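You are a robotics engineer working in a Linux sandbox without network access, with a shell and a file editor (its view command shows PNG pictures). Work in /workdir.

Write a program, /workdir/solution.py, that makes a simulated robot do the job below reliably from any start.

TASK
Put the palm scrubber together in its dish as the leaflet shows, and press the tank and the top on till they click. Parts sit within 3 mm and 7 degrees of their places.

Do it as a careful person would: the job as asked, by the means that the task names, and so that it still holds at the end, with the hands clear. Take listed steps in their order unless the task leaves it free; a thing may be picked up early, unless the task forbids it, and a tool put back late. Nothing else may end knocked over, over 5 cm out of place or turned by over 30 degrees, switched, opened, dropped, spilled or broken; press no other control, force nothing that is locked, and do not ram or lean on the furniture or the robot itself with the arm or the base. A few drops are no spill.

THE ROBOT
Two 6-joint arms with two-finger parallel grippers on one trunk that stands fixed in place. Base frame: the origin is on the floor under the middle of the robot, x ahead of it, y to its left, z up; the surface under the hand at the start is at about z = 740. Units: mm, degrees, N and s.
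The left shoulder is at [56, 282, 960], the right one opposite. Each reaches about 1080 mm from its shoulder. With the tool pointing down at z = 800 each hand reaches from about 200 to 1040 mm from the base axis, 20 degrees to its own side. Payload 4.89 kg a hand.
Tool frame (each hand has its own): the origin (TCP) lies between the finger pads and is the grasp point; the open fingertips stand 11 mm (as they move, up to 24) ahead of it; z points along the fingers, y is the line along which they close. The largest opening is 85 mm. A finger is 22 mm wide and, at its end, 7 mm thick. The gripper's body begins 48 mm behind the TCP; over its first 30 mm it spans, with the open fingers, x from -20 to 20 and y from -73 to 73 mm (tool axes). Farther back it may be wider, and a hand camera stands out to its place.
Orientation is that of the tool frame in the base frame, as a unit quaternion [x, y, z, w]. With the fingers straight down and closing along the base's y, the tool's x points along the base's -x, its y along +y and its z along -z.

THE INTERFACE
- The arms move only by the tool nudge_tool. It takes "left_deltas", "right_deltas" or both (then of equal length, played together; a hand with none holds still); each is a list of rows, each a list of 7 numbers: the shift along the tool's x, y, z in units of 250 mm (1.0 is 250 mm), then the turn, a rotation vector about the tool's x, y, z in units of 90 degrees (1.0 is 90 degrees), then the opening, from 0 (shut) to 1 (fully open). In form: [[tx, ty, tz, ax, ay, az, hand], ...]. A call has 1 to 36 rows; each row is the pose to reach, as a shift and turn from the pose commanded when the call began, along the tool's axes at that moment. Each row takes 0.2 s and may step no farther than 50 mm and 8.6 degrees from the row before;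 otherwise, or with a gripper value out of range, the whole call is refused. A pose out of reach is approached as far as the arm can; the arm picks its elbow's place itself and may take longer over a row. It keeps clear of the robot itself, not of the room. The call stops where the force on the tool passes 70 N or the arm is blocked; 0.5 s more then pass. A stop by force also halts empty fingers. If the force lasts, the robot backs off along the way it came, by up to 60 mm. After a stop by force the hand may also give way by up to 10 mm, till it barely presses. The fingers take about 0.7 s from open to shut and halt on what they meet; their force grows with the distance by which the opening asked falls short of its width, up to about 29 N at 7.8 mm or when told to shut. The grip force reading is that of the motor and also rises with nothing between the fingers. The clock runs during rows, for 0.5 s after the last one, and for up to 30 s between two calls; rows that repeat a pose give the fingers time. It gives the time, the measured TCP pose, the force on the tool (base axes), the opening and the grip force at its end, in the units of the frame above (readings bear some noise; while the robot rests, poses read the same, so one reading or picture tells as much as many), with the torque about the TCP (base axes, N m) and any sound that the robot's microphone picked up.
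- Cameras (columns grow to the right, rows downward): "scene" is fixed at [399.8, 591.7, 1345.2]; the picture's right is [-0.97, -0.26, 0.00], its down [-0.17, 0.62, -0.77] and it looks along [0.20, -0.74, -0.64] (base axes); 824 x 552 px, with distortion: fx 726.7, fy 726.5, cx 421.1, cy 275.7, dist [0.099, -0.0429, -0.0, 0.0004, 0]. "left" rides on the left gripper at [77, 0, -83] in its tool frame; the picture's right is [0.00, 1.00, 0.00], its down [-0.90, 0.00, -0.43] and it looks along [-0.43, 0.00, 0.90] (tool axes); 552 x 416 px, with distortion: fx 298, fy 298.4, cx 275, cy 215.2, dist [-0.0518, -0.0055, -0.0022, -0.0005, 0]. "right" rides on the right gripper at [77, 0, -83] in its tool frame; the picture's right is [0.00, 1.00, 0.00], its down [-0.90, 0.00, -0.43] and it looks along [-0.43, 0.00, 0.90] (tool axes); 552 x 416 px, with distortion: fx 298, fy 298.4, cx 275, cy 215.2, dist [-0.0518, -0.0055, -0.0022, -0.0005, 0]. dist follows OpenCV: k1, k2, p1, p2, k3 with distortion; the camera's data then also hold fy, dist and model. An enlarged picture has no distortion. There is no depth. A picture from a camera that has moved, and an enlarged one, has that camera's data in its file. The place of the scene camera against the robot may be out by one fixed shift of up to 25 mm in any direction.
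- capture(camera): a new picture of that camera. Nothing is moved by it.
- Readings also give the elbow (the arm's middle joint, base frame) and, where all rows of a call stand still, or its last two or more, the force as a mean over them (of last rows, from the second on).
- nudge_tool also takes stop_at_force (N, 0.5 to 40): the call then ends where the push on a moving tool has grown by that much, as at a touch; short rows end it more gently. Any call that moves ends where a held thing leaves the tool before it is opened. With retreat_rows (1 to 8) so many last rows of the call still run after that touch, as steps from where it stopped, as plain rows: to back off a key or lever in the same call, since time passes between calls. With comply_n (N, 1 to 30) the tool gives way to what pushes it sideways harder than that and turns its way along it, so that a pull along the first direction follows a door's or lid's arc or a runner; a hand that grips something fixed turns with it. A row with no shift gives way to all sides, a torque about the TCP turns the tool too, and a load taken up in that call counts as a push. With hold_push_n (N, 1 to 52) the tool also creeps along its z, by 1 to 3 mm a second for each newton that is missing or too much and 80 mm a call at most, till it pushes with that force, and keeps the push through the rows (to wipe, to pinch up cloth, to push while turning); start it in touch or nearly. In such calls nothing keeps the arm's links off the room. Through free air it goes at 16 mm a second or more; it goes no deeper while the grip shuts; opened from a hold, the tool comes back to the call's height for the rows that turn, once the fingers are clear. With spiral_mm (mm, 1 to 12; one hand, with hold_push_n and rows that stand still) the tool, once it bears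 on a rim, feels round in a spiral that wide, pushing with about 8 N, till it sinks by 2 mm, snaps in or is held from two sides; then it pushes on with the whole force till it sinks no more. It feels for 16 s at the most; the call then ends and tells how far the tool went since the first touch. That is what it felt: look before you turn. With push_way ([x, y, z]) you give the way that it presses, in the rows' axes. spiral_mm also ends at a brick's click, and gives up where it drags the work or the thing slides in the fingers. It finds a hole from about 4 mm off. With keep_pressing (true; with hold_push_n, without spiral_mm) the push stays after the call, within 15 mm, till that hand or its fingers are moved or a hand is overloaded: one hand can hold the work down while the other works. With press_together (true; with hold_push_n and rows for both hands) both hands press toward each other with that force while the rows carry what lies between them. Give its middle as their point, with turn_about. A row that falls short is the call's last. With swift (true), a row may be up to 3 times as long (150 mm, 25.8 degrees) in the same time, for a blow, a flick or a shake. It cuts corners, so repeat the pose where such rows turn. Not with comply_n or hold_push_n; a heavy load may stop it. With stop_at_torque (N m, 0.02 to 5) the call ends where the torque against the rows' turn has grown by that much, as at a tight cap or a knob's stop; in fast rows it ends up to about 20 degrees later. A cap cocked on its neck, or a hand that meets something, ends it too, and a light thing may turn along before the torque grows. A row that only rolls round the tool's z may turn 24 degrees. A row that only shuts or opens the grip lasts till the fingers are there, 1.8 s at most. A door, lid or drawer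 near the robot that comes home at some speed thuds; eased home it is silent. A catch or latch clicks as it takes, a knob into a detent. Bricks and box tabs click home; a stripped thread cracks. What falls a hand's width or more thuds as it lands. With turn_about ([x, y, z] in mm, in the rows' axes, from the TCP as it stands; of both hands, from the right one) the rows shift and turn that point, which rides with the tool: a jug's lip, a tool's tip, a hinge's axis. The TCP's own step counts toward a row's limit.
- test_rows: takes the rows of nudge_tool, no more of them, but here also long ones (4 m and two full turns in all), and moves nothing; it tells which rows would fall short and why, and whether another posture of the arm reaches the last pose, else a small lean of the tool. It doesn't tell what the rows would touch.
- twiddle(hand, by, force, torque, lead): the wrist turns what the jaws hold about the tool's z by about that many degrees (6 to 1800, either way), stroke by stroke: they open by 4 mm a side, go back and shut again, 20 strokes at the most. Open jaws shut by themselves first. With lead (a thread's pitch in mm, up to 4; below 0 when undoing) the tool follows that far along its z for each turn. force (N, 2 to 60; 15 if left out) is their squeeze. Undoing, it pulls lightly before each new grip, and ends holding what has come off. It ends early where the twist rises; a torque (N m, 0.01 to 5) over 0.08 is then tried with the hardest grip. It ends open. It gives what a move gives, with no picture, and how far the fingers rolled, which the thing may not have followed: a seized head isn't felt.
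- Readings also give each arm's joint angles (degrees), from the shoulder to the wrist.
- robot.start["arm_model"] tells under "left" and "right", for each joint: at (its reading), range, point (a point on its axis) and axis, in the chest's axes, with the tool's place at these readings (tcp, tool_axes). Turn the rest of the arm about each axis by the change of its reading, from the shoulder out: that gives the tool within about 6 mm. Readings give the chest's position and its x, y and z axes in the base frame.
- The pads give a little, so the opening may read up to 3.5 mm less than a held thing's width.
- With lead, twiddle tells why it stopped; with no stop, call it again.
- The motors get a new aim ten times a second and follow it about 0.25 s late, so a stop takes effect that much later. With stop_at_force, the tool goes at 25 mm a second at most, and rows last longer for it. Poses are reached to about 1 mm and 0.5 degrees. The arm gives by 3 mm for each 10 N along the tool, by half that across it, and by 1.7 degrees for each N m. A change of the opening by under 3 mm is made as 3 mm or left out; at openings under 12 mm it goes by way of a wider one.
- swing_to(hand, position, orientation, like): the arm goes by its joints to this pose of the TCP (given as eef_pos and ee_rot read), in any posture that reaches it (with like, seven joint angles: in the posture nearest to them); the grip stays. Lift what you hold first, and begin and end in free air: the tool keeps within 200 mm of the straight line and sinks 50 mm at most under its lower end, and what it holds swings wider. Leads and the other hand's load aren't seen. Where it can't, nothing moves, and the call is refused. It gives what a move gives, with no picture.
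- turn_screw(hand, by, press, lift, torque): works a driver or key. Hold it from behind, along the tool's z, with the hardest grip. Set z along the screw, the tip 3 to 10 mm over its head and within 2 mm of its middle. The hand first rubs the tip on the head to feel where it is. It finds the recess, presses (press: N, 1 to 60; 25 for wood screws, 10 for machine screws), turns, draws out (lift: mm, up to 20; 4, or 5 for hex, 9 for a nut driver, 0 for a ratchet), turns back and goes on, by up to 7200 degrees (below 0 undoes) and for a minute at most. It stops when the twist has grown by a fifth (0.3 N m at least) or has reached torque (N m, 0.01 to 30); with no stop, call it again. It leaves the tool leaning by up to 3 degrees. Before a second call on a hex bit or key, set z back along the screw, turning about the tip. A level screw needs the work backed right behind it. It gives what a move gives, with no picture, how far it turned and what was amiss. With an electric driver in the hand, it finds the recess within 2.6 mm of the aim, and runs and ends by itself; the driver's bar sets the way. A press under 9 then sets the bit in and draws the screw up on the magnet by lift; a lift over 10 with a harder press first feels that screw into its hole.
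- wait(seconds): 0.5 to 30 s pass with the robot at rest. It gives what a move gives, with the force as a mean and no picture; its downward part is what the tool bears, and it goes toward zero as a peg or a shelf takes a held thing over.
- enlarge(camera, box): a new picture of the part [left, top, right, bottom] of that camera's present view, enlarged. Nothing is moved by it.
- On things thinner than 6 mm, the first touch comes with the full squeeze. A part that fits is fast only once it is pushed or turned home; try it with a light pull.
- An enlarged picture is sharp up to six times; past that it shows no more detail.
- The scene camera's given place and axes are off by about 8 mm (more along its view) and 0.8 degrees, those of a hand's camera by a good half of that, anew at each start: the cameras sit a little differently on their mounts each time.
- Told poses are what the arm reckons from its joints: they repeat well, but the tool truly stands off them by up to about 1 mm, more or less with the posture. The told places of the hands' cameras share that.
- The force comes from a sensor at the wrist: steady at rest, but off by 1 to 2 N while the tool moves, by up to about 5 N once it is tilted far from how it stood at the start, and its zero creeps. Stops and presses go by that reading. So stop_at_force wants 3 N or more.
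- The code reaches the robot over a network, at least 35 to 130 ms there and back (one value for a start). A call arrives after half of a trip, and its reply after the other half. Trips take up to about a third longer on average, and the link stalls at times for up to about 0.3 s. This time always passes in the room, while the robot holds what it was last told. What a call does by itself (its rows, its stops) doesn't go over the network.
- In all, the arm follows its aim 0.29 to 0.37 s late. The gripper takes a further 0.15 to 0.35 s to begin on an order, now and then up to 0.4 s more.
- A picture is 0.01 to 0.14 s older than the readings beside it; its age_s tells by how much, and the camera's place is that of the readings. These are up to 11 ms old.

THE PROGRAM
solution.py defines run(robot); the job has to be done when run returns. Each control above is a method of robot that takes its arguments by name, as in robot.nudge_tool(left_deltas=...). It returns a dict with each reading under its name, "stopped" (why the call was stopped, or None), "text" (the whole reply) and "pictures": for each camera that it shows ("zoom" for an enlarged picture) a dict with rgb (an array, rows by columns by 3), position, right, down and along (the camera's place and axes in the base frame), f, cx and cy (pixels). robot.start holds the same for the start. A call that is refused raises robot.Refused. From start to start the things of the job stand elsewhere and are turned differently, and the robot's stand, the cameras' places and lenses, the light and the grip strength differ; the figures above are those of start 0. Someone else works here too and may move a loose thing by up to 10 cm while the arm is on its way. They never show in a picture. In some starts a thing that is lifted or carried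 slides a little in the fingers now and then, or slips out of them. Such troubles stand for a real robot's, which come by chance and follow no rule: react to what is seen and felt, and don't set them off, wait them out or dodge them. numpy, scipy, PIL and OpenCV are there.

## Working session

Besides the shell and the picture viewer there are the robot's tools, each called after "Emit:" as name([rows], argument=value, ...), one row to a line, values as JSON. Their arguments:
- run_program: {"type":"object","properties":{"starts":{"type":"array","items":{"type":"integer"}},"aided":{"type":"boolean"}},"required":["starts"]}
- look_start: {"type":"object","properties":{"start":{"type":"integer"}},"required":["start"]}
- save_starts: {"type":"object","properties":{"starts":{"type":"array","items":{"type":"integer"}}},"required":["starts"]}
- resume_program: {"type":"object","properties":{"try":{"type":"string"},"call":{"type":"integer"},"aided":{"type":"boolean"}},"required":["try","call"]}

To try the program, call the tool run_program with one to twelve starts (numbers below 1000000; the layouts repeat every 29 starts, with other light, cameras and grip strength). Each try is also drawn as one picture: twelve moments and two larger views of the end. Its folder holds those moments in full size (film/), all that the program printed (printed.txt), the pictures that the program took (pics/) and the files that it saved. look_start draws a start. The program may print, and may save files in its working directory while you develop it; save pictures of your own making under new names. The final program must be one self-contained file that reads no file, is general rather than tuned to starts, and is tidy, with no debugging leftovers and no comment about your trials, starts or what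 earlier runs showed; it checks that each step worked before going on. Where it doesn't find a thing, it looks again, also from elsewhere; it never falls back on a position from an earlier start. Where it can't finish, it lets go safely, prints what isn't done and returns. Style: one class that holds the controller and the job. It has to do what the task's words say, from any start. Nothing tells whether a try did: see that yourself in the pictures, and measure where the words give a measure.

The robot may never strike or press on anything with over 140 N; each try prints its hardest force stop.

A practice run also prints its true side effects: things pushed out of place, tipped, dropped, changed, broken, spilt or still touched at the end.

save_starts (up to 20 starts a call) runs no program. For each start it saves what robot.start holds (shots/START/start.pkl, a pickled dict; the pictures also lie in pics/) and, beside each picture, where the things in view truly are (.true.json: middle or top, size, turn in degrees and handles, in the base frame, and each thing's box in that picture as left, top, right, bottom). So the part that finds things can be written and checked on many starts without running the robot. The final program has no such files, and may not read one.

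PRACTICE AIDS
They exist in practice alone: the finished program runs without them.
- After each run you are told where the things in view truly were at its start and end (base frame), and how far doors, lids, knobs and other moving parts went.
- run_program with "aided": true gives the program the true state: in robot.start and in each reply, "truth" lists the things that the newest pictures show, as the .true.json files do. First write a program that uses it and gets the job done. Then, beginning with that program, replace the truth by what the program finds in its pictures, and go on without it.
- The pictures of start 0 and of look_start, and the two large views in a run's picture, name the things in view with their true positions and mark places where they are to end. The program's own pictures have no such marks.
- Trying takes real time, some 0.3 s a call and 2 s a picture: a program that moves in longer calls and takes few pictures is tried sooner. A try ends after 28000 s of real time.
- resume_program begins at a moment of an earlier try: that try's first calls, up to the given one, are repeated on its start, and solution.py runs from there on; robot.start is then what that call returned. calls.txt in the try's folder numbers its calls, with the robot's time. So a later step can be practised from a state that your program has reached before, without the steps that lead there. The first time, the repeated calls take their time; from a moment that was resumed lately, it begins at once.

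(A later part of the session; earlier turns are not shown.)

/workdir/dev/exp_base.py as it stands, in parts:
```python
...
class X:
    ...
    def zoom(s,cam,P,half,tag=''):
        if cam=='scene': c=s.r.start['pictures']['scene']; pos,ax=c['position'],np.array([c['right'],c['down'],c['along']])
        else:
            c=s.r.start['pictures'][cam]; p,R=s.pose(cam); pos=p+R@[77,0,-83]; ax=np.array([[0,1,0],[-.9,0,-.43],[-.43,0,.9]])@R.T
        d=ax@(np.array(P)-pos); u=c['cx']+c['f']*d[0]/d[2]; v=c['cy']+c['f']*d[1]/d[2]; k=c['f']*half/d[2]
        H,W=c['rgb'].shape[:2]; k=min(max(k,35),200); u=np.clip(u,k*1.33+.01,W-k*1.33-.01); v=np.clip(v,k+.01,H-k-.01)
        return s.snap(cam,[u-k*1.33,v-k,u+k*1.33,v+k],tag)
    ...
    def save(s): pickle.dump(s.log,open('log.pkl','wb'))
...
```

Emit:
run_program(starts=[261,262,263,264,265,266,267,268,269,270,271,272])

```text
start 261: the program ran to its end; ended at 596 s after 379 calls; force stops 0; side effects: none; picture: runs/072_start261/film.png
truly, at the start (base frame, mm): scrubber dish middle [552.0, 62.0, 764.0], turned 79.0 degrees; bristle head middle [680.0, 118.0, 773.0], turned -94.0 degrees; soap valve middle [626.0, -159.0, 764.0], turned 89.0 degrees; tank seal middle [572.0, 193.0, 756.0], turned 57.0 degrees; pump spring middle [747.0, -154.0, 751.0], turned -88.0 degrees; soap tank middle [706.0, -17.0, 779.0], turned 177.0 degrees; pump top middle [573.0, -169.0, 768.0], turned -7.0 degrees; cloth tray middle [655.0, -380.0, 760.0], turned -90.0 degrees; small grey board middle [638.0, 16.0, 747.0], turned -94.0 degrees; tray divider middle [625.0, -217.0, 766.0], turned 0.0 degrees; lemon curd jar middle [535.0, -610.0, 766.0], turned -90.0 degrees; striped glass cloth middle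 [547.0, 355.0, 750.0], its own corners [[651.0, 456.0, 745.0], [490.0, 482.0, 741.0], [454.0, 241.0, 741.0], [641.0, 242.0, 743.0]], 55% lying open; shortbread box middle [655.0, -610.0, 756.0], turned 3.0 degrees; scrubber leaflet middle [896.0, 12.0, 874.0], turned -88.0 degrees; checked tea towel middle [757.0, 352.0, 754.0], its own corners [[804.0, 388.0, 748.0], [701.0, 464.0, 726.0], [654.0, 235.0, 748.0], [867.0, 258.0, 741.0]], 37% lying open; plum jam jar middle [525.0, -705.0, 766.0], turned -90.0 degrees
truly, at the end (base frame, mm): scrubber dish middle [575.0, 61.0, 764.0], turned 82.0 degrees; bristle head middle [576.0, 61.0, 779.0], turned -107.0 degrees; soap valve middle [576.0, 61.0, 797.0], turned 73.0 degrees; tank seal middle [576.0, 61.0, 789.0], turned 40.0 degrees; pump spring middle [576.0, 61.0, 845.0], turned -157.0 degrees; soap tank middle [576.0, 61.0, 819.0], turned 178.0 degrees; pump top middle [576.0, 61.0, 850.0], turned 98.0 degrees; lemon curd jar middle [535.0, -610.0, 766.0], turned -90.0 degrees; striped glass cloth middle [547.0, 355.0, 750.0], its own corners [[651.0, 456.0, 745.0], [490.0, 482.0, 741.0], [454.0, 241.0, 741.0], [641.0, 242.0, 743.0]], 55% lying open; plum jam jar middle [525.0, -705.0, 766.0], turned -90.0 degrees; shortbread box middle [655.0, -610.0, 756.0], turned 3.0 degrees; cloth tray middle [655.0, -380.0, 760.0], turned -90.0 degrees; fudge box middle [640.0, -700.0, 755.0], turned -4.0 degrees; tray divider middle [625.0, -217.0, 766.0], turned 0.0 degrees; checked tea towel middle [757.0, 352.0, 754.0], its own corners [[804.0, 388.0, 748.0], [701.0, 464.0, 726.0], [654.0, 235.0, 748.0], [867.0, 258.0, 741.0]], 37% lying open; brown carton left bottom flap middle [550.0, -855.0, 748.0], turned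 to 0.0 degrees (shut 90.0, open 0.0)
truly, parts that move: brown carton left bottom flap turns from 90 (shut) to 0 (open) degrees: 0 at the start, 0 to 0 on the way, 0 at the end
Setback with the spring: it has moved.
The scrubber is put together.

start 262: the program ran to its end; ended at 472 s after 308 calls; force stops 0; side effects: none; picture: runs/072_start262/film.png
truly, at the start (base frame, mm): scrubber dish middle [712.0, 53.0, 764.0], turned -109.0 degrees; bristle head middle [799.0, -52.0, 767.0], turned 5.0 degrees; soap valve middle [653.0, 249.0, 764.0], turned 38.0 degrees; tank seal middle [594.0, 222.0, 756.0], turned -18.0 degrees; pump spring middle [734.0, -120.0, 763.0], turned 163.0 degrees; soap tank middle [714.0, -46.0, 779.0], turned -87.0 degrees; pump top middle [636.0, -75.0, 768.0], turned 41.0 degrees; small grey board middle [675.0, 57.0, 747.0], turned -87.0 degrees; striped glass cloth middle [598.0, 405.0, 750.0], its own corners [[701.0, 506.0, 745.0], [540.0, 532.0, 741.0], [504.0, 291.0, 741.0], [692.0, 291.0, 743.0]], 55% lying open; tray divider middle [675.0, -167.0, 766.0], turned 0.0 degrees; cloth tray middle [705.0, -330.0, 760.0], turned -90.0 degrees; checked tea towel middle [807.0, 401.0, 754.0], its own corners [[854.0, 437.0, 748.0], [751.0, 514.0, 726.0], [705.0, 285.0, 748.0], [917.0, 307.0, 741.0]], 37% lying open
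truly, at the end (base frame, mm): scrubber dish middle [712.0, 53.0, 764.0], turned -110.0 degrees; bristle head middle [714.0, 53.0, 779.0], turned 20.0 degrees; soap valve middle [713.0, 53.0, 797.0], turned 65.0 degrees; tank seal middle [714.0, 53.0, 789.0], turned -28.0 degrees; pump spring middle [714.0, 53.0, 845.0], turned 134.0 degrees; soap tank middle [714.0, 53.0, 819.0], turned -72.0 degrees; pump top middle [714.0, 53.0, 850.0], turned 64.0 degrees; lemon curd jar middle [585.0, -560.0, 766.0], turned -90.0 degrees; striped glass cloth middle [598.0, 405.0, 750.0], its own corners [[701.0, 506.0, 745.0], [540.0, 532.0, 741.0], [504.0, 291.0, 741.0], [692.0, 291.0, 743.0]], 55% lying open; plum jam jar middle [575.0, -655.0, 766.0], turned -90.0 degrees; shortbread box middle [705.0, -560.0, 756.0], turned 3.0 degrees; fudge box middle [690.0, -650.0, 755.0], turned -4.0 degrees; cloth tray middle [705.0, -330.0, 760.0], turned -90.0 degrees; brown carton left bottom flap middle [600.0, -805.0, 748.0], turned to 0.0 degrees (shut 90.0, open 0.0); brown carton front bottom flap middle [596.0, -830.0, 742.0], turned to 0.0 degrees (shut 90.0, open 0.0)
truly, parts that move: brown carton left bottom flap turns from 90 (shut) to 0 (open) degrees: 0 at the start, 0 to 0 on the way, 0 at the end; brown carton front bottom flap turns from 90 (shut) to 0 (open) degrees: 0 at the start, 0 to 0 on the way, 0 at the end
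Setback with the valve: it has moved.
The scrubber is put together.

start 263: the program ran to its end; ended at 412 s after 285 calls; force stops 0; side effects: none; picture: runs/072_start263/film.png
truly, at the start (base frame, mm): scrubber dish middle [639.0, 74.0, 764.0], turned 168.0 degrees; bristle head middle [654.0, 173.0, 773.0], turned -162.0 degrees; soap valve middle [653.0, 244.0, 764.0], turned -43.0 degrees; tank seal middle [601.0, 268.0, 756.0], turned -104.0 degrees; pump spring middle [544.0, 212.0, 751.0], turned 79.0 degrees; soap tank middle [696.0, -41.0, 779.0], turned -82.0 degrees; pump top middle [618.0, -25.0, 768.0], turned 138.0 degrees; tray divider middle [625.0, -117.0, 766.0], turned 0.0 degrees; striped glass cloth middle [548.0, 455.0, 750.0], its own corners [[651.0, 556.0, 745.0], [490.0, 582.0, 741.0], [454.0, 341.0, 741.0], [642.0, 341.0, 743.0]], 55% lying open; cloth tray middle [655.0, -280.0, 760.0], turned -90.0 degrees; small grey board middle [657.0, 114.0, 747.0], turned -95.0 degrees; checked tea towel middle [757.0, 451.0, 754.0], its own corners [[804.0, 487.0, 748.0], [701.0, 564.0, 726.0], [655.0, 335.0, 748.0], [867.0, 357.0, 741.0]], 37% lying open; scrubber leaflet middle [906.0, 99.0, 874.0], turned -87.0 degrees
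truly, at the end (base frame, mm): scrubber dish middle [639.0, 74.0, 764.0], turned 168.0 degrees; bristle head middle [640.0, 74.0, 779.0], turned -163.0 degrees; soap valve middle [640.0, 74.0, 797.0], turned -52.0 degrees; tank seal middle [640.0, 75.0, 789.0], turned -119.0 degrees; pump spring middle [640.0, 74.0, 845.0], turned 31.0 degrees; soap tank middle [640.0, 74.0, 819.0], turned -70.0 degrees; pump top middle [640.0, 74.0, 850.0], turned 153.0 degrees; lemon curd jar middle [535.0, -510.0, 766.0], turned -90.0 degrees; plum jam jar middle [525.0, -605.0, 766.0], turned -90.0 degrees; striped glass cloth middle [548.0, 455.0, 750.0], its own corners [[651.0, 556.0, 745.0], [490.0, 582.0, 741.0], [454.0, 341.0, 741.0], [642.0, 341.0, 743.0]], 55% lying open; shortbread box middle [655.0, -510.0, 756.0], turned 3.0 degrees; fudge box middle [640.0, -600.0, 755.0], turned -4.0 degrees; brown carton left bottom flap middle [550.0, -755.0, 748.0], turned to 0.0 degrees (shut 90.0, open 0.0); brown carton front bottom flap middle [546.0, -780.0, 742.0], turned to 0.0 degrees (shut 90.0, open 0.0); cloth tray middle [655.0, -280.0, 760.0], turned -90.0 degrees; brown carton left wall middle [625.0, -755.0, 748.0], turned to 2.0 degrees (shut 90.0, open 0.0)
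truly, parts that move: brown carton left bottom flap turns from 90 (shut) to 0 (open) degrees: 0 at the start, 0 to 0 on the way, 0 at the end; brown carton front bottom flap turns from 90 (shut) to 0 (open) degrees: 0 at the start, 0 to 0 on the way, 0 at the end; brown carton left wall turns from 90 (shut) to 0 (open) degrees: 2 at the start, 2 to 2 on the way, 2 at the end
The scrubber is put together.

start 264: the program ran to its end; ended at 384 s after 258 calls; force stops 0; side effects: none; picture: runs/072_start264/film.png
truly, at the start (base frame, mm): scrubber dish middle [773.0, 113.0, 764.0], turned -11.0 degrees; bristle head middle [641.0, 144.0, 773.0], turned -157.0 degrees; soap valve middle [614.0, 303.0, 764.0], turned 90.0 degrees; tank seal middle [622.0, 250.0, 756.0], turned 178.0 degrees; pump spring middle [684.0, 222.0, 763.0], turned 13.0 degrees; soap tank middle [765.0, 256.0, 779.0], turned 43.0 degrees; pump top middle [759.0, -60.0, 768.0], turned -156.0 degrees; striped glass cloth middle [598.0, 455.0, 750.0], its own corners [[701.0, 556.0, 745.0], [540.0, 582.0, 741.0], [504.0, 341.0, 741.0], [692.0, 341.0, 743.0]], 55% lying open; tray divider middle [675.0, -117.0, 766.0], turned 0.0 degrees; checked tea towel middle [807.0, 451.0, 754.0], its own corners [[854.0, 487.0, 748.0], [751.0, 564.0, 726.0], [705.0, 335.0, 748.0], [917.0, 357.0, 741.0]], 37% lying open; small grey board middle [708.0, 121.0, 747.0], turned -87.0 degrees; cloth tray middle [705.0, -280.0, 760.0], turned -90.0 degrees
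truly, at the end (base frame, mm): scrubber dish middle [773.0, 113.0, 764.0], turned -11.0 degrees; bristle head middle [774.0, 113.0, 779.0], turned -162.0 degrees; soap valve middle [775.0, 113.0, 797.0], turned 130.0 degrees; tank seal middle [774.0, 114.0, 789.0], turned -161.0 degrees; pump spring middle [774.0, 114.0, 845.0], turned 0.0 degrees; soap tank middle [774.0, 113.0, 819.0], turned 26.0 degrees; pump top middle [774.0, 113.0, 850.0], turned -115.0 degrees; lemon curd jar middle [585.0, -510.0, 766.0], turned -90.0 degrees; plum jam jar middle [575.0, -605.0, 766.0], turned -90.0 degrees; striped glass cloth middle [598.0, 455.0, 750.0], its own corners [[701.0, 556.0, 745.0], [540.0, 582.0, 741.0], [504.0, 341.0, 741.0], [692.0, 341.0, 743.0]], 55% lying open; shortbread box middle [705.0, -510.0, 756.0], turned 3.0 degrees; fudge box middle [690.0, -600.0, 755.0], turned -4.0 degrees; brown carton left bottom flap middle [600.0, -755.0, 748.0], turned to 0.0 degrees (shut 90.0, open 0.0); brown carton front bottom flap middle [596.0, -780.0, 742.0], turned to 0.0 degrees (shut 90.0, open 0.0); cloth tray middle [705.0, -280.0, 760.0], turned -90.0 degrees; brown carton left wall middle [675.0, -755.0, 748.0], turned to 2.0 degrees (shut 90.0, open 0.0)
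truly, parts that move: brown carton left bottom flap turns from 90 (shut) to 0 (open) degrees: 0 at the start, 0 to 0 on the way, 0 at the end; brown carton front bottom flap turns from 90 (shut) to 0 (open) degrees: 0 at the start, 0 to 0 on the way, 0 at the end; brown carton left wall turns from 90 (shut) to 0 (open) degrees: 2 at the start, 2 to 2 on the way, 2 at the end
The scrubber is put together.

start 265: the program ran to its end; ended at 596 s after 374 calls; force stops 0; side effects: none; picture: runs/072_start265/film.png
truly, at the start (base frame, mm): scrubber dish middle [580.0, 184.0, 764.0], turned 98.0 degrees; bristle head middle [727.0, 159.0, 773.0], turned 171.0 degrees; soap valve middle [650.0, 89.0, 764.0], turned 67.0 degrees; tank seal middle [543.0, 43.0, 755.0], turned 22.0 degrees; pump spring middle [731.0, -140.0, 751.0], turned -98.0 degrees; soap tank middle [655.0, -95.0, 779.0], turned -99.0 degrees; pump top middle [660.0, 13.0, 768.0], turned 36.0 degrees; tray divider middle [625.0, -217.0, 766.0], turned 0.0 degrees; striped glass cloth middle [548.0, 355.0, 750.0], its own corners [[651.0, 456.0, 745.0], [490.0, 482.0, 741.0], [454.0, 241.0, 741.0], [642.0, 241.0, 743.0]], 55% lying open; checked tea towel middle [757.0, 351.0, 754.0], its own corners [[804.0, 387.0, 748.0], [701.0, 464.0, 726.0], [655.0, 235.0, 748.0], [867.0, 257.0, 741.0]], 37% lying open; cloth tray middle [655.0, -380.0, 760.0], turned -90.0 degrees; small grey board middle [638.0, 14.0, 747.0], turned -99.0 degrees; scrubber leaflet middle [904.0, -17.0, 874.0], turned -93.0 degrees
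truly, at the end (base frame, mm): scrubber dish middle [599.0, 184.0, 764.0], turned 100.0 degrees; bristle head middle [600.0, 184.0, 779.0], turned 172.0 degrees; soap valve middle [600.0, 184.0, 797.0], turned 56.0 degrees; tank seal middle [599.0, 184.0, 789.0], turned 25.0 degrees; soap tank middle [600.0, 184.0, 819.0], turned -84.0 degrees; pump top middle [600.0, 184.0, 850.0], turned 54.0 degrees; lemon curd jar middle [535.0, -610.0, 766.0], turned -90.0 degrees; striped glass cloth middle [548.0, 355.0, 750.0], its own corners [[651.0, 456.0, 745.0], [490.0, 482.0, 741.0], [454.0, 241.0, 741.0], [642.0, 241.0, 743.0]], 55% lying open; plum jam jar middle [525.0, -705.0, 766.0], turned -90.0 degrees; shortbread box middle [655.0, -610.0, 756.0], turned 3.0 degrees; cloth tray middle [655.0, -380.0, 760.0], turned -90.0 degrees; fudge box middle [640.0, -700.0, 755.0], turned -4.0 degrees; tray divider middle [625.0, -217.0, 766.0], turned 0.0 degrees; checked tea towel middle [757.0, 351.0, 754.0], its own corners [[804.0, 387.0, 748.0], [701.0, 464.0, 726.0], [655.0, 235.0, 748.0], [867.0, 257.0, 741.0]], 37% lying open; brown carton left bottom flap middle [550.0, -855.0, 748.0], turned to 0.0 degrees (shut 90.0, open 0.0)
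truly, parts that move: brown carton left bottom flap turns from 90 (shut) to 0 (open) degrees: 0 at the start, 0 to 0 on the way, 0 at the end
Setback with the seal: it slipped out of the fingers.
The scrubber is put together.

start 266: the program ran to its end; ended at 391 s after 263 calls; force stops 0; side effects: none; picture: runs/072_start266/film.png
truly, at the start (base frame, mm): scrubber dish middle [514.0, 99.0, 764.0], turned 168.0 degrees; bristle head middle [633.0, 228.0, 773.0], turned 53.0 degrees; soap valve middle [610.0, 157.0, 764.0], turned 22.0 degrees; tank seal middle [489.0, 207.0, 755.0], turned -5.0 degrees; pump spring middle [679.0, 104.0, 763.0], turned 162.0 degrees; soap tank middle [656.0, -17.0, 779.0], turned -34.0 degrees; pump top middle [510.0, -42.0, 768.0], turned -15.0 degrees; striped glass cloth middle [498.0, 455.0, 750.0], its own corners [[601.0, 556.0, 745.0], [440.0, 582.0, 741.0], [404.0, 341.0, 741.0], [592.0, 341.0, 743.0]], 55% lying open; tray divider middle [575.0, -117.0, 766.0], turned 0.0 degrees; checked tea towel middle [707.0, 451.0, 754.0], its own corners [[754.0, 487.0, 748.0], [651.0, 564.0, 726.0], [605.0, 335.0, 748.0], [817.0, 357.0, 741.0]], 37% lying open; cloth tray middle [605.0, -280.0, 760.0], turned -90.0 degrees; small grey board middle [590.0, 107.0, 747.0], turned -88.0 degrees; scrubber leaflet middle [841.0, 88.0, 874.0], turned -88.0 degrees
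truly, at the end (base frame, mm): scrubber dish middle [515.0, 99.0, 764.0], turned 168.0 degrees; bristle head middle [516.0, 98.0, 779.0], turned 37.0 degrees; soap valve middle [515.0, 98.0, 797.0], turned 18.0 degrees; tank seal middle [516.0, 99.0, 789.0], turned -19.0 degrees; pump spring middle [516.0, 98.0, 845.0], turned 156.0 degrees; soap tank middle [516.0, 98.0, 819.0], turned -21.0 degrees; pump top middle [516.0, 98.0, 850.0], turned -2.0 degrees; lemon curd jar middle [485.0, -510.0, 766.0], turned -90.0 degrees; plum jam jar middle [475.0, -605.0, 766.0], turned -90.0 degrees; striped glass cloth middle [498.0, 455.0, 750.0], its own corners [[601.0, 556.0, 745.0], [440.0, 582.0, 741.0], [404.0, 341.0, 741.0], [592.0, 341.0, 743.0]], 55% lying open; shortbread box middle [605.0, -510.0, 756.0], turned 3.0 degrees; fudge box middle [590.0, -600.0, 755.0], turned -4.0 degrees; brown carton left bottom flap middle [500.0, -755.0, 748.0], turned to 0.0 degrees (shut 90.0, open 0.0); cloth tray middle [605.0, -280.0, 760.0], turned -90.0 degrees; checked tea towel middle [707.0, 451.0, 754.0], its own corners [[754.0, 487.0, 748.0], [651.0, 564.0, 726.0], [605.0, 335.0, 748.0], [817.0, 357.0, 741.0]], 37% lying open; brown carton front bottom flap middle [496.0, -780.0, 742.0], turned to 0.0 degrees (shut 90.0, open 0.0)
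truly, parts that move: brown carton left bottom flap turns from 90 (shut) to 0 (open) degrees: 0 at the start, 0 to 0 on the way, 0 at the end; brown carton front bottom flap turns from 90 (shut) to 0 (open) degrees: 0 at the start, 0 to 0 on the way, 0 at the end; brown carton left wall turns from 90 (shut) to 0 (open) degrees: 2 at the start, 2 to 2 on the way, 2 at the end
The scrubber is put together.

start 267: the program ran to its end; ended at 520 s after 345 calls; force stops 0; side effects: none; picture: runs/072_start267/film.png
truly, at the start (base frame, mm): scrubber dish middle [493.0, 18.0, 763.0], turned 68.0 degrees; bristle head middle [643.0, 173.0, 773.0], turned -16.0 degrees; soap valve middle [472.0, -160.0, 747.0], turned 98.0 degrees; tank seal middle [560.0, 180.0, 756.0], turned -90.0 degrees; pump spring middle [689.0, -38.0, 763.0], turned -19.0 degrees; soap tank middle [673.0, -136.0, 779.0], turned 159.0 degrees; pump top middle [600.0, 7.0, 768.0], turned 60.0 degrees; tray divider middle [575.0, -217.0, 766.0], turned 0.0 degrees; cloth tray middle [605.0, -380.0, 760.0], turned -90.0 degrees; small grey board middle [595.0, 20.0, 747.0], turned -90.0 degrees; striped glass cloth middle [498.0, 355.0, 750.0], its own corners [[601.0, 456.0, 745.0], [440.0, 482.0, 741.0], [404.0, 241.0, 741.0], [592.0, 241.0, 743.0]], 55% lying open; scrubber leaflet middle [829.0, 2.0, 874.0], turned -89.0 degrees; checked tea towel middle [707.0, 351.0, 754.0], its own corners [[754.0, 387.0, 748.0], [651.0, 464.0, 726.0], [605.0, 235.0, 748.0], [817.0, 257.0, 741.0]], 37% lying open; shortbread box middle [605.0, -610.0, 756.0], turned 3.0 degrees; lemon curd jar middle [485.0, -610.0, 766.0], turned -90.0 degrees
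truly, at the end (base frame, mm): scrubber dish middle [527.0, 28.0, 764.0], turned 70.0 degrees; bristle head middle [528.0, 29.0, 779.0], turned -30.0 degrees; soap valve middle [528.0, 29.0, 797.0], turned 81.0 degrees; tank seal middle [527.0, 29.0, 789.0], turned -107.0 degrees; pump spring middle [527.0, 29.0, 845.0], turned -8.0 degrees; soap tank middle [528.0, 29.0, 819.0], turned 175.0 degrees; pump top middle [528.0, 29.0, 850.0], turned 132.0 degrees; lemon curd jar middle [485.0, -610.0, 766.0], turned -90.0 degrees; striped glass cloth middle [498.0, 355.0, 750.0], its own corners [[601.0, 456.0, 745.0], [440.0, 482.0, 741.0], [404.0, 241.0, 741.0], [592.0, 241.0, 743.0]], 55% lying open; plum jam jar middle [475.0, -705.0, 766.0], turned -90.0 degrees; shortbread box middle [605.0, -610.0, 756.0], turned 3.0 degrees; cloth tray middle [605.0, -380.0, 760.0], turned -90.0 degrees; fudge box middle [590.0, -700.0, 755.0], turned -4.0 degrees; tray divider middle [575.0, -217.0, 766.0], turned 0.0 degrees; checked tea towel middle [707.0, 351.0, 754.0], its own corners [[754.0, 387.0, 748.0], [651.0, 464.0, 726.0], [605.0, 235.0, 748.0], [817.0, 257.0, 741.0]], 37% lying open; brown carton left bottom flap middle [500.0, -855.0, 748.0], turned to 0.0 degrees (shut 90.0, open 0.0)
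truly, parts that move: brown carton left bottom flap turns from 90 (shut) to 0 (open) degrees: 0 at the start, 0 to 0 on the way, 0 at the end
The scrubber is put together.

start 268: the program ran to its end; ended at 410 s after 288 calls; force stops 0; side effects: none; picture: runs/072_start268/film.png
truly, at the start (base frame, mm): scrubber dish middle [607.0, -82.0, 764.0], turned -87.0 degrees; bristle head middle [711.0, 91.0, 768.0], turned -172.0 degrees; soap valve middle [633.0, 50.0, 764.0], turned 111.0 degrees; tank seal middle [593.0, -228.0, 756.0], turned 58.0 degrees; pump spring middle [673.0, -163.0, 763.0], turned 28.0 degrees; soap tank middle [718.0, -70.0, 775.0], turned -61.0 degrees; pump top middle [678.0, -254.0, 768.0], turned 146.0 degrees; tray divider middle [675.0, -317.0, 766.0], turned 0.0 degrees; cloth tray middle [705.0, -480.0, 760.0], turned -90.0 degrees; striped glass cloth middle [598.0, 255.0, 750.0], its own corners [[701.0, 356.0, 745.0], [540.0, 382.0, 741.0], [504.0, 141.0, 741.0], [692.0, 141.0, 743.0]], 55% lying open; small grey board middle [607.0, -82.0, 747.0], turned -87.0 degrees; scrubber leaflet middle [956.0, -98.0, 874.0], turned -96.0 degrees; checked tea towel middle [807.0, 251.0, 754.0], its own corners [[854.0, 287.0, 748.0], [751.0, 364.0, 726.0], [705.0, 135.0, 748.0], [917.0, 157.0, 741.0]], 37% lying open
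truly, at the end (base frame, mm): scrubber dish middle [608.0, -82.0, 764.0], turned -87.0 degrees; bristle head middle [608.0, -81.0, 779.0], turned -145.0 degrees; soap valve middle [608.0, -81.0, 797.0], turned 92.0 degrees; tank seal middle [608.0, -82.0, 789.0], turned 69.0 degrees; pump spring middle [609.0, -81.0, 845.0], turned 30.0 degrees; soap tank middle [608.0, -81.0, 819.0], turned -64.0 degrees; pump top middle [608.0, -81.0, 850.0], turned 100.0 degrees; lemon curd jar middle [585.0, -710.0, 766.0], turned -90.0 degrees; cloth tray middle [705.0, -480.0, 760.0], turned -90.0 degrees; striped glass cloth middle [598.0, 255.0, 750.0], its own corners [[701.0, 356.0, 745.0], [540.0, 382.0, 741.0], [504.0, 141.0, 741.0], [692.0, 141.0, 743.0]], 55% lying open; tray divider middle [675.0, -317.0, 766.0], turned 0.0 degrees; plum jam jar middle [575.0, -805.0, 766.0], turned -90.0 degrees; shortbread box middle [705.0, -710.0, 756.0], turned 3.0 degrees
The scrubber is put together.

start 269: the program ran to its end; ended at 441 s after 288 calls; force stops 0; side effects: none; picture: runs/072_start269/film.png
truly, at the start (base frame, mm): scrubber dish middle [643.0, -44.0, 764.0], turned 145.0 degrees; bristle head middle [737.0, 71.0, 773.0], turned -130.0 degrees; soap valve middle [766.0, 136.0, 764.0], turned 90.0 degrees; tank seal middle [626.0, 101.0, 756.0], turned -21.0 degrees; pump spring middle [762.0, -209.0, 763.0], turned 116.0 degrees; soap tank middle [799.0, -43.0, 774.0], turned -142.0 degrees; pump top middle [796.0, -143.0, 764.0], turned -79.0 degrees; striped glass cloth middle [597.0, 305.0, 750.0], its own corners [[701.0, 406.0, 745.0], [540.0, 432.0, 741.0], [504.0, 191.0, 741.0], [692.0, 192.0, 743.0]], 55% lying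 open; tray divider middle [675.0, -267.0, 766.0], turned 0.0 degrees; cloth tray middle [705.0, -430.0, 760.0], turned -90.0 degrees; checked tea towel middle [807.0, 302.0, 754.0], its own corners [[854.0, 338.0, 748.0], [751.0, 414.0, 726.0], [704.0, 185.0, 748.0], [917.0, 208.0, 741.0]], 37% lying open; small grey board middle [685.0, -35.0, 747.0], turned -89.0 degrees
truly, at the end (base frame, mm): scrubber dish middle [643.0, -44.0, 764.0], turned 145.0 degrees; bristle head middle [645.0, -43.0, 779.0], turned -146.0 degrees; soap valve middle [644.0, -44.0, 797.0], turned 71.0 degrees; tank seal middle [644.0, -44.0, 789.0], turned -36.0 degrees; pump spring middle [644.0, -44.0, 845.0], turned 97.0 degrees; soap tank middle [645.0, -43.0, 819.0], turned -144.0 degrees; pump top middle [645.0, -43.0, 850.0], turned -77.0 degrees; lemon curd jar middle [585.0, -660.0, 766.0], turned -90.0 degrees; striped glass cloth middle [597.0, 305.0, 750.0], its own corners [[701.0, 406.0, 745.0], [540.0, 432.0, 741.0], [504.0, 191.0, 741.0], [692.0, 192.0, 743.0]], 55% lying open; plum jam jar middle [575.0, -755.0, 766.0], turned -90.0 degrees; cloth tray middle [705.0, -430.0, 760.0], turned -90.0 degrees; shortbread box middle [705.0, -660.0, 756.0], turned 3.0 degrees; tray divider middle [675.0, -267.0, 766.0], turned 0.0 degrees; fudge box middle [690.0, -750.0, 755.0], turned -4.0 degrees
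The scrubber is put together.

start 270: the program ran to its end; ended at 477 s after 312 calls; force stops 0; side effects: none; picture: runs/072_start270/film.png
truly, at the start (base frame, mm): scrubber dish middle [626.0, 73.0, 764.0], turned 1.0 degrees; bristle head middle [646.0, 211.0, 773.0], turned -156.0 degrees; soap valve middle [498.0, 150.0, 764.0], turned 22.0 degrees; tank seal middle [548.0, 254.0, 756.0], turned -50.0 degrees; pump spring middle [496.0, -8.0, 763.0], turned -147.0 degrees; soap tank middle [506.0, -102.0, 779.0], turned 117.0 degrees; pump top middle [686.0, -100.0, 763.0], turned -22.0 degrees; tray divider middle [575.0, -167.0, 766.0], turned 0.0 degrees; cloth tray middle [605.0, -330.0, 760.0], turned -90.0 degrees; checked tea towel middle [707.0, 401.0, 754.0], its own corners [[754.0, 437.0, 748.0], [651.0, 514.0, 726.0], [605.0, 285.0, 748.0], [817.0, 307.0, 741.0]], 37% lying open; striped glass cloth middle [498.0, 405.0, 750.0], its own corners [[601.0, 506.0, 745.0], [440.0, 532.0, 741.0], [404.0, 291.0, 741.0], [592.0, 291.0, 743.0]], 55% lying open; small grey board middle [584.0, 72.0, 747.0], turned -93.0 degrees; scrubber leaflet middle [858.0, 46.0, 874.0], turned -86.0 degrees; shortbread box middle [605.0, -560.0, 756.0], turned 3.0 degrees
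truly, at the end (base frame, mm): scrubber dish middle [627.0, 73.0, 764.0], turned 1.0 degrees; bristle head middle [628.0, 73.0, 779.0], turned -170.0 degrees; soap valve middle [628.0, 73.0, 797.0], turned -93.0 degrees; tank seal middle [628.0, 72.0, 789.0], turned -68.0 degrees; soap tank middle [628.0, 73.0, 819.0], turned 148.0 degrees; pump top middle [628.0, 73.0, 850.0], turned -4.0 degrees; lemon curd jar middle [485.0, -560.0, 766.0], turned -90.0 degrees; striped glass cloth middle [498.0, 405.0, 750.0], its own corners [[601.0, 506.0, 745.0], [440.0, 532.0, 741.0], [404.0, 291.0, 741.0], [592.0, 291.0, 743.0]], 55% lying open; plum jam jar middle [475.0, -655.0, 766.0], turned -90.0 degrees; shortbread box middle [605.0, -560.0, 756.0], turned 3.0 degrees; fudge box middle [590.0, -650.0, 755.0], turned -4.0 degrees; cloth tray middle [605.0, -330.0, 760.0], turned -90.0 degrees; checked tea towel middle [707.0, 401.0, 754.0], its own corners [[754.0, 437.0, 748.0], [651.0, 514.0, 726.0], [605.0, 285.0, 748.0], [817.0, 307.0, 741.0]], 37% lying open; brown carton left bottom flap middle [500.0, -805.0, 748.0], turned to 0.0 degrees (shut 90.0, open 0.0); brown carton left wall middle [575.0, -805.0, 748.0], turned to 2.0 degrees (shut 90.0, open 0.0); brown carton front bottom flap middle [496.0, -830.0, 742.0], turned to 0.0 degrees (shut 90.0, open 0.0)
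truly, parts that move: brown carton left bottom flap turns from 90 (shut) to 0 (open) degrees: 0 at the start, 0 to 0 on the way, 0 at the end; brown carton left wall turns from 90 (shut) to 0 (open) degrees: 2 at the start, 2 to 2 on the way, 2 at the end; brown carton front bottom flap turns from 90 (shut) to 0 (open) degrees: 0 at the start, 0 to 0 on the way, 0 at the end
Setback with the valve: it has moved.
The scrubber is put together.

start 271: the program ran to its end; ended at 464 s after 312 calls; force stops 0; side effects: none; picture: runs/072_start271/film.png
truly, at the start (base frame, mm): scrubber dish middle [647.0, 7.0, 764.0], turned -90.0 degrees; bristle head middle [693.0, 120.0, 773.0], turned 75.0 degrees; soap valve middle [724.0, 186.0, 764.0], turned 97.0 degrees; tank seal middle [557.0, 155.0, 756.0], turned 78.0 degrees; pump spring middle [521.0, 65.0, 751.0], turned 86.0 degrees; soap tank middle [704.0, -120.0, 779.0], turned 85.0 degrees; pump top middle [598.0, -115.0, 768.0], turned -25.0 degrees; tray divider middle [625.0, -217.0, 766.0], turned 0.0 degrees; striped glass cloth middle [548.0, 355.0, 750.0], its own corners [[651.0, 456.0, 745.0], [490.0, 482.0, 741.0], [454.0, 241.0, 741.0], [642.0, 241.0, 743.0]], 55% lying open; cloth tray middle [655.0, -380.0, 760.0], turned -90.0 degrees; small grey board middle [647.0, 7.0, 747.0], turned -90.0 degrees; scrubber leaflet middle [881.0, 14.0, 874.0], turned -95.0 degrees; checked tea towel middle [757.0, 351.0, 754.0], its own corners [[804.0, 387.0, 748.0], [701.0, 464.0, 726.0], [655.0, 235.0, 748.0], [867.0, 257.0, 741.0]], 37% lying open
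truly, at the end (base frame, mm): scrubber dish middle [647.0, 7.0, 764.0], turned -90.0 degrees; bristle head middle [648.0, 7.0, 779.0], turned 61.0 degrees; soap valve middle [648.0, 8.0, 797.0], turned 84.0 degrees; tank seal middle [648.0, 7.0, 789.0], turned 60.0 degrees; pump spring middle [648.0, 7.0, 845.0], turned -74.0 degrees; soap tank middle [648.0, 7.0, 819.0], turned 101.0 degrees; pump top middle [648.0, 7.0, 850.0], turned -7.0 degrees; lemon curd jar middle [535.0, -610.0, 766.0], turned -90.0 degrees; striped glass cloth middle [548.0, 355.0, 750.0], its own corners [[651.0, 456.0, 745.0], [490.0, 482.0, 741.0], [454.0, 241.0, 741.0], [642.0, 241.0, 743.0]], 55% lying open; plum jam jar middle [525.0, -705.0, 766.0], turned -90.0 degrees; shortbread box middle [655.0, -610.0, 756.0], turned 3.0 degrees; cloth tray middle [655.0, -380.0, 760.0], turned -90.0 degrees; tray divider middle [625.0, -217.0, 766.0], turned 0.0 degrees; checked tea towel middle [757.0, 351.0, 754.0], its own corners [[804.0, 387.0, 748.0], [701.0, 464.0, 726.0], [655.0, 235.0, 748.0], [867.0, 257.0, 741.0]], 37% lying open; brown carton left bottom flap middle [550.0, -855.0, 748.0], turned to 0.0 degrees (shut 90.0, open 0.0)
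truly, parts that move: brown carton left bottom flap turns from 90 (shut) to 0 (open) degrees: 0 at the start, 0 to 0 on the way, 0 at the end
The scrubber is put together.

start 272: the program ran to its end; ended at 511 s after 345 calls; force stops 0; side effects: none; picture: runs/072_start272/film.png
truly, at the start (base frame, mm): scrubber dish middle [666.0, -144.0, 764.0], turned 60.0 degrees; bristle head middle [643.0, 126.0, 773.0], turned -95.0 degrees; soap valve middle [486.0, 69.0, 747.0], turned 86.0 degrees; tank seal middle [563.0, 125.0, 756.0], turned -93.0 degrees; pump spring middle [509.0, -48.0, 763.0], turned -38.0 degrees; soap tank middle [705.0, -33.0, 774.0], turned 163.0 degrees; pump top middle [493.0, -131.0, 768.0], turned 57.0 degrees; cloth tray middle [605.0, -430.0, 760.0], turned -90.0 degrees; striped glass cloth middle [498.0, 305.0, 750.0], its own corners [[601.0, 406.0, 745.0], [440.0, 432.0, 741.0], [404.0, 191.0, 741.0], [592.0, 191.0, 743.0]], 55% lying open; checked tea towel middle [707.0, 301.0, 754.0], its own corners [[754.0, 337.0, 748.0], [651.0, 414.0, 726.0], [605.0, 185.0, 748.0], [817.0, 207.0, 741.0]], 37% lying open; tray divider middle [575.0, -267.0, 766.0], turned 0.0 degrees; small grey board middle [591.0, -36.0, 747.0], turned -93.0 degrees; shortbread box middle [605.0, -660.0, 756.0], turned 3.0 degrees; lemon curd jar middle [485.0, -660.0, 766.0], turned -90.0 degrees; scrubber leaflet middle [853.0, -70.0, 874.0], turned -89.0 degrees; fudge box middle [590.0, -750.0, 755.0], turned -4.0 degrees
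truly, at the end (base frame, mm): scrubber dish middle [653.0, -144.0, 764.0], turned 58.0 degrees; bristle head middle [654.0, -144.0, 779.0], turned -109.0 degrees; soap valve middle [654.0, -144.0, 797.0], turned 41.0 degrees; tank seal middle [655.0, -144.0, 789.0], turned -108.0 degrees; pump spring middle [654.0, -143.0, 845.0], turned -61.0 degrees; soap tank middle [654.0, -144.0, 819.0], turned 164.0 degrees; pump top middle [654.0, -144.0, 850.0], turned 49.0 degrees; lemon curd jar middle [485.0, -660.0, 766.0], turned -90.0 degrees; cloth tray middle [605.0, -430.0, 760.0], turned -90.0 degrees; striped glass cloth middle [498.0, 305.0, 750.0], its own corners [[601.0, 406.0, 745.0], [440.0, 432.0, 741.0], [404.0, 191.0, 741.0], [592.0, 191.0, 743.0]], 55% lying open; shortbread box middle [605.0, -660.0, 756.0], turned 3.0 degrees; plum jam jar middle [475.0, -755.0, 766.0], turned -90.0 degrees; tray divider middle [575.0, -267.0, 766.0], turned 0.0 degrees; fudge box middle [590.0, -750.0, 755.0], turned -4.0 degrees; checked tea towel middle [707.0, 301.0, 754.0], its own corners [[754.0, 337.0, 748.0], [651.0, 414.0, 726.0], [605.0, 185.0, 748.0], [817.0, 207.0, 741.0]], 37% lying open
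Setback with the valve: it has moved.
The scrubber is put together.
```

```bash
cd /workdir; cat > dev/lastpics.py <<'E'
import sys,glob
from PIL import Image, ImageDraw
runs=sys.argv[1:]
W,H=276,208
m=Image.new('RGB',(4*W,H*((len(runs)+1)//2)))
for k,r in enumerate(runs):
    f=sorted(glob.glob('/workdir/runs/%s/pics/*zoom.png'%r),key=lambda p:int(p.split('/')[-1].split('_')[0]))
    for j,x in enumerate((f[-4],f[-1])):
        im=Image.open(x).convert('RGB').resize((W,H)); ImageDraw.Draw(im).text((4,4),r,fill=(255,255,0))
        m.paste(im,((k%2*2+j)*W,k//2*H))
m.save('/workdir/pics/last.png')
E
python3 dev/lastpics.py 072_start265 072_start270
```

```text
(no output)
```

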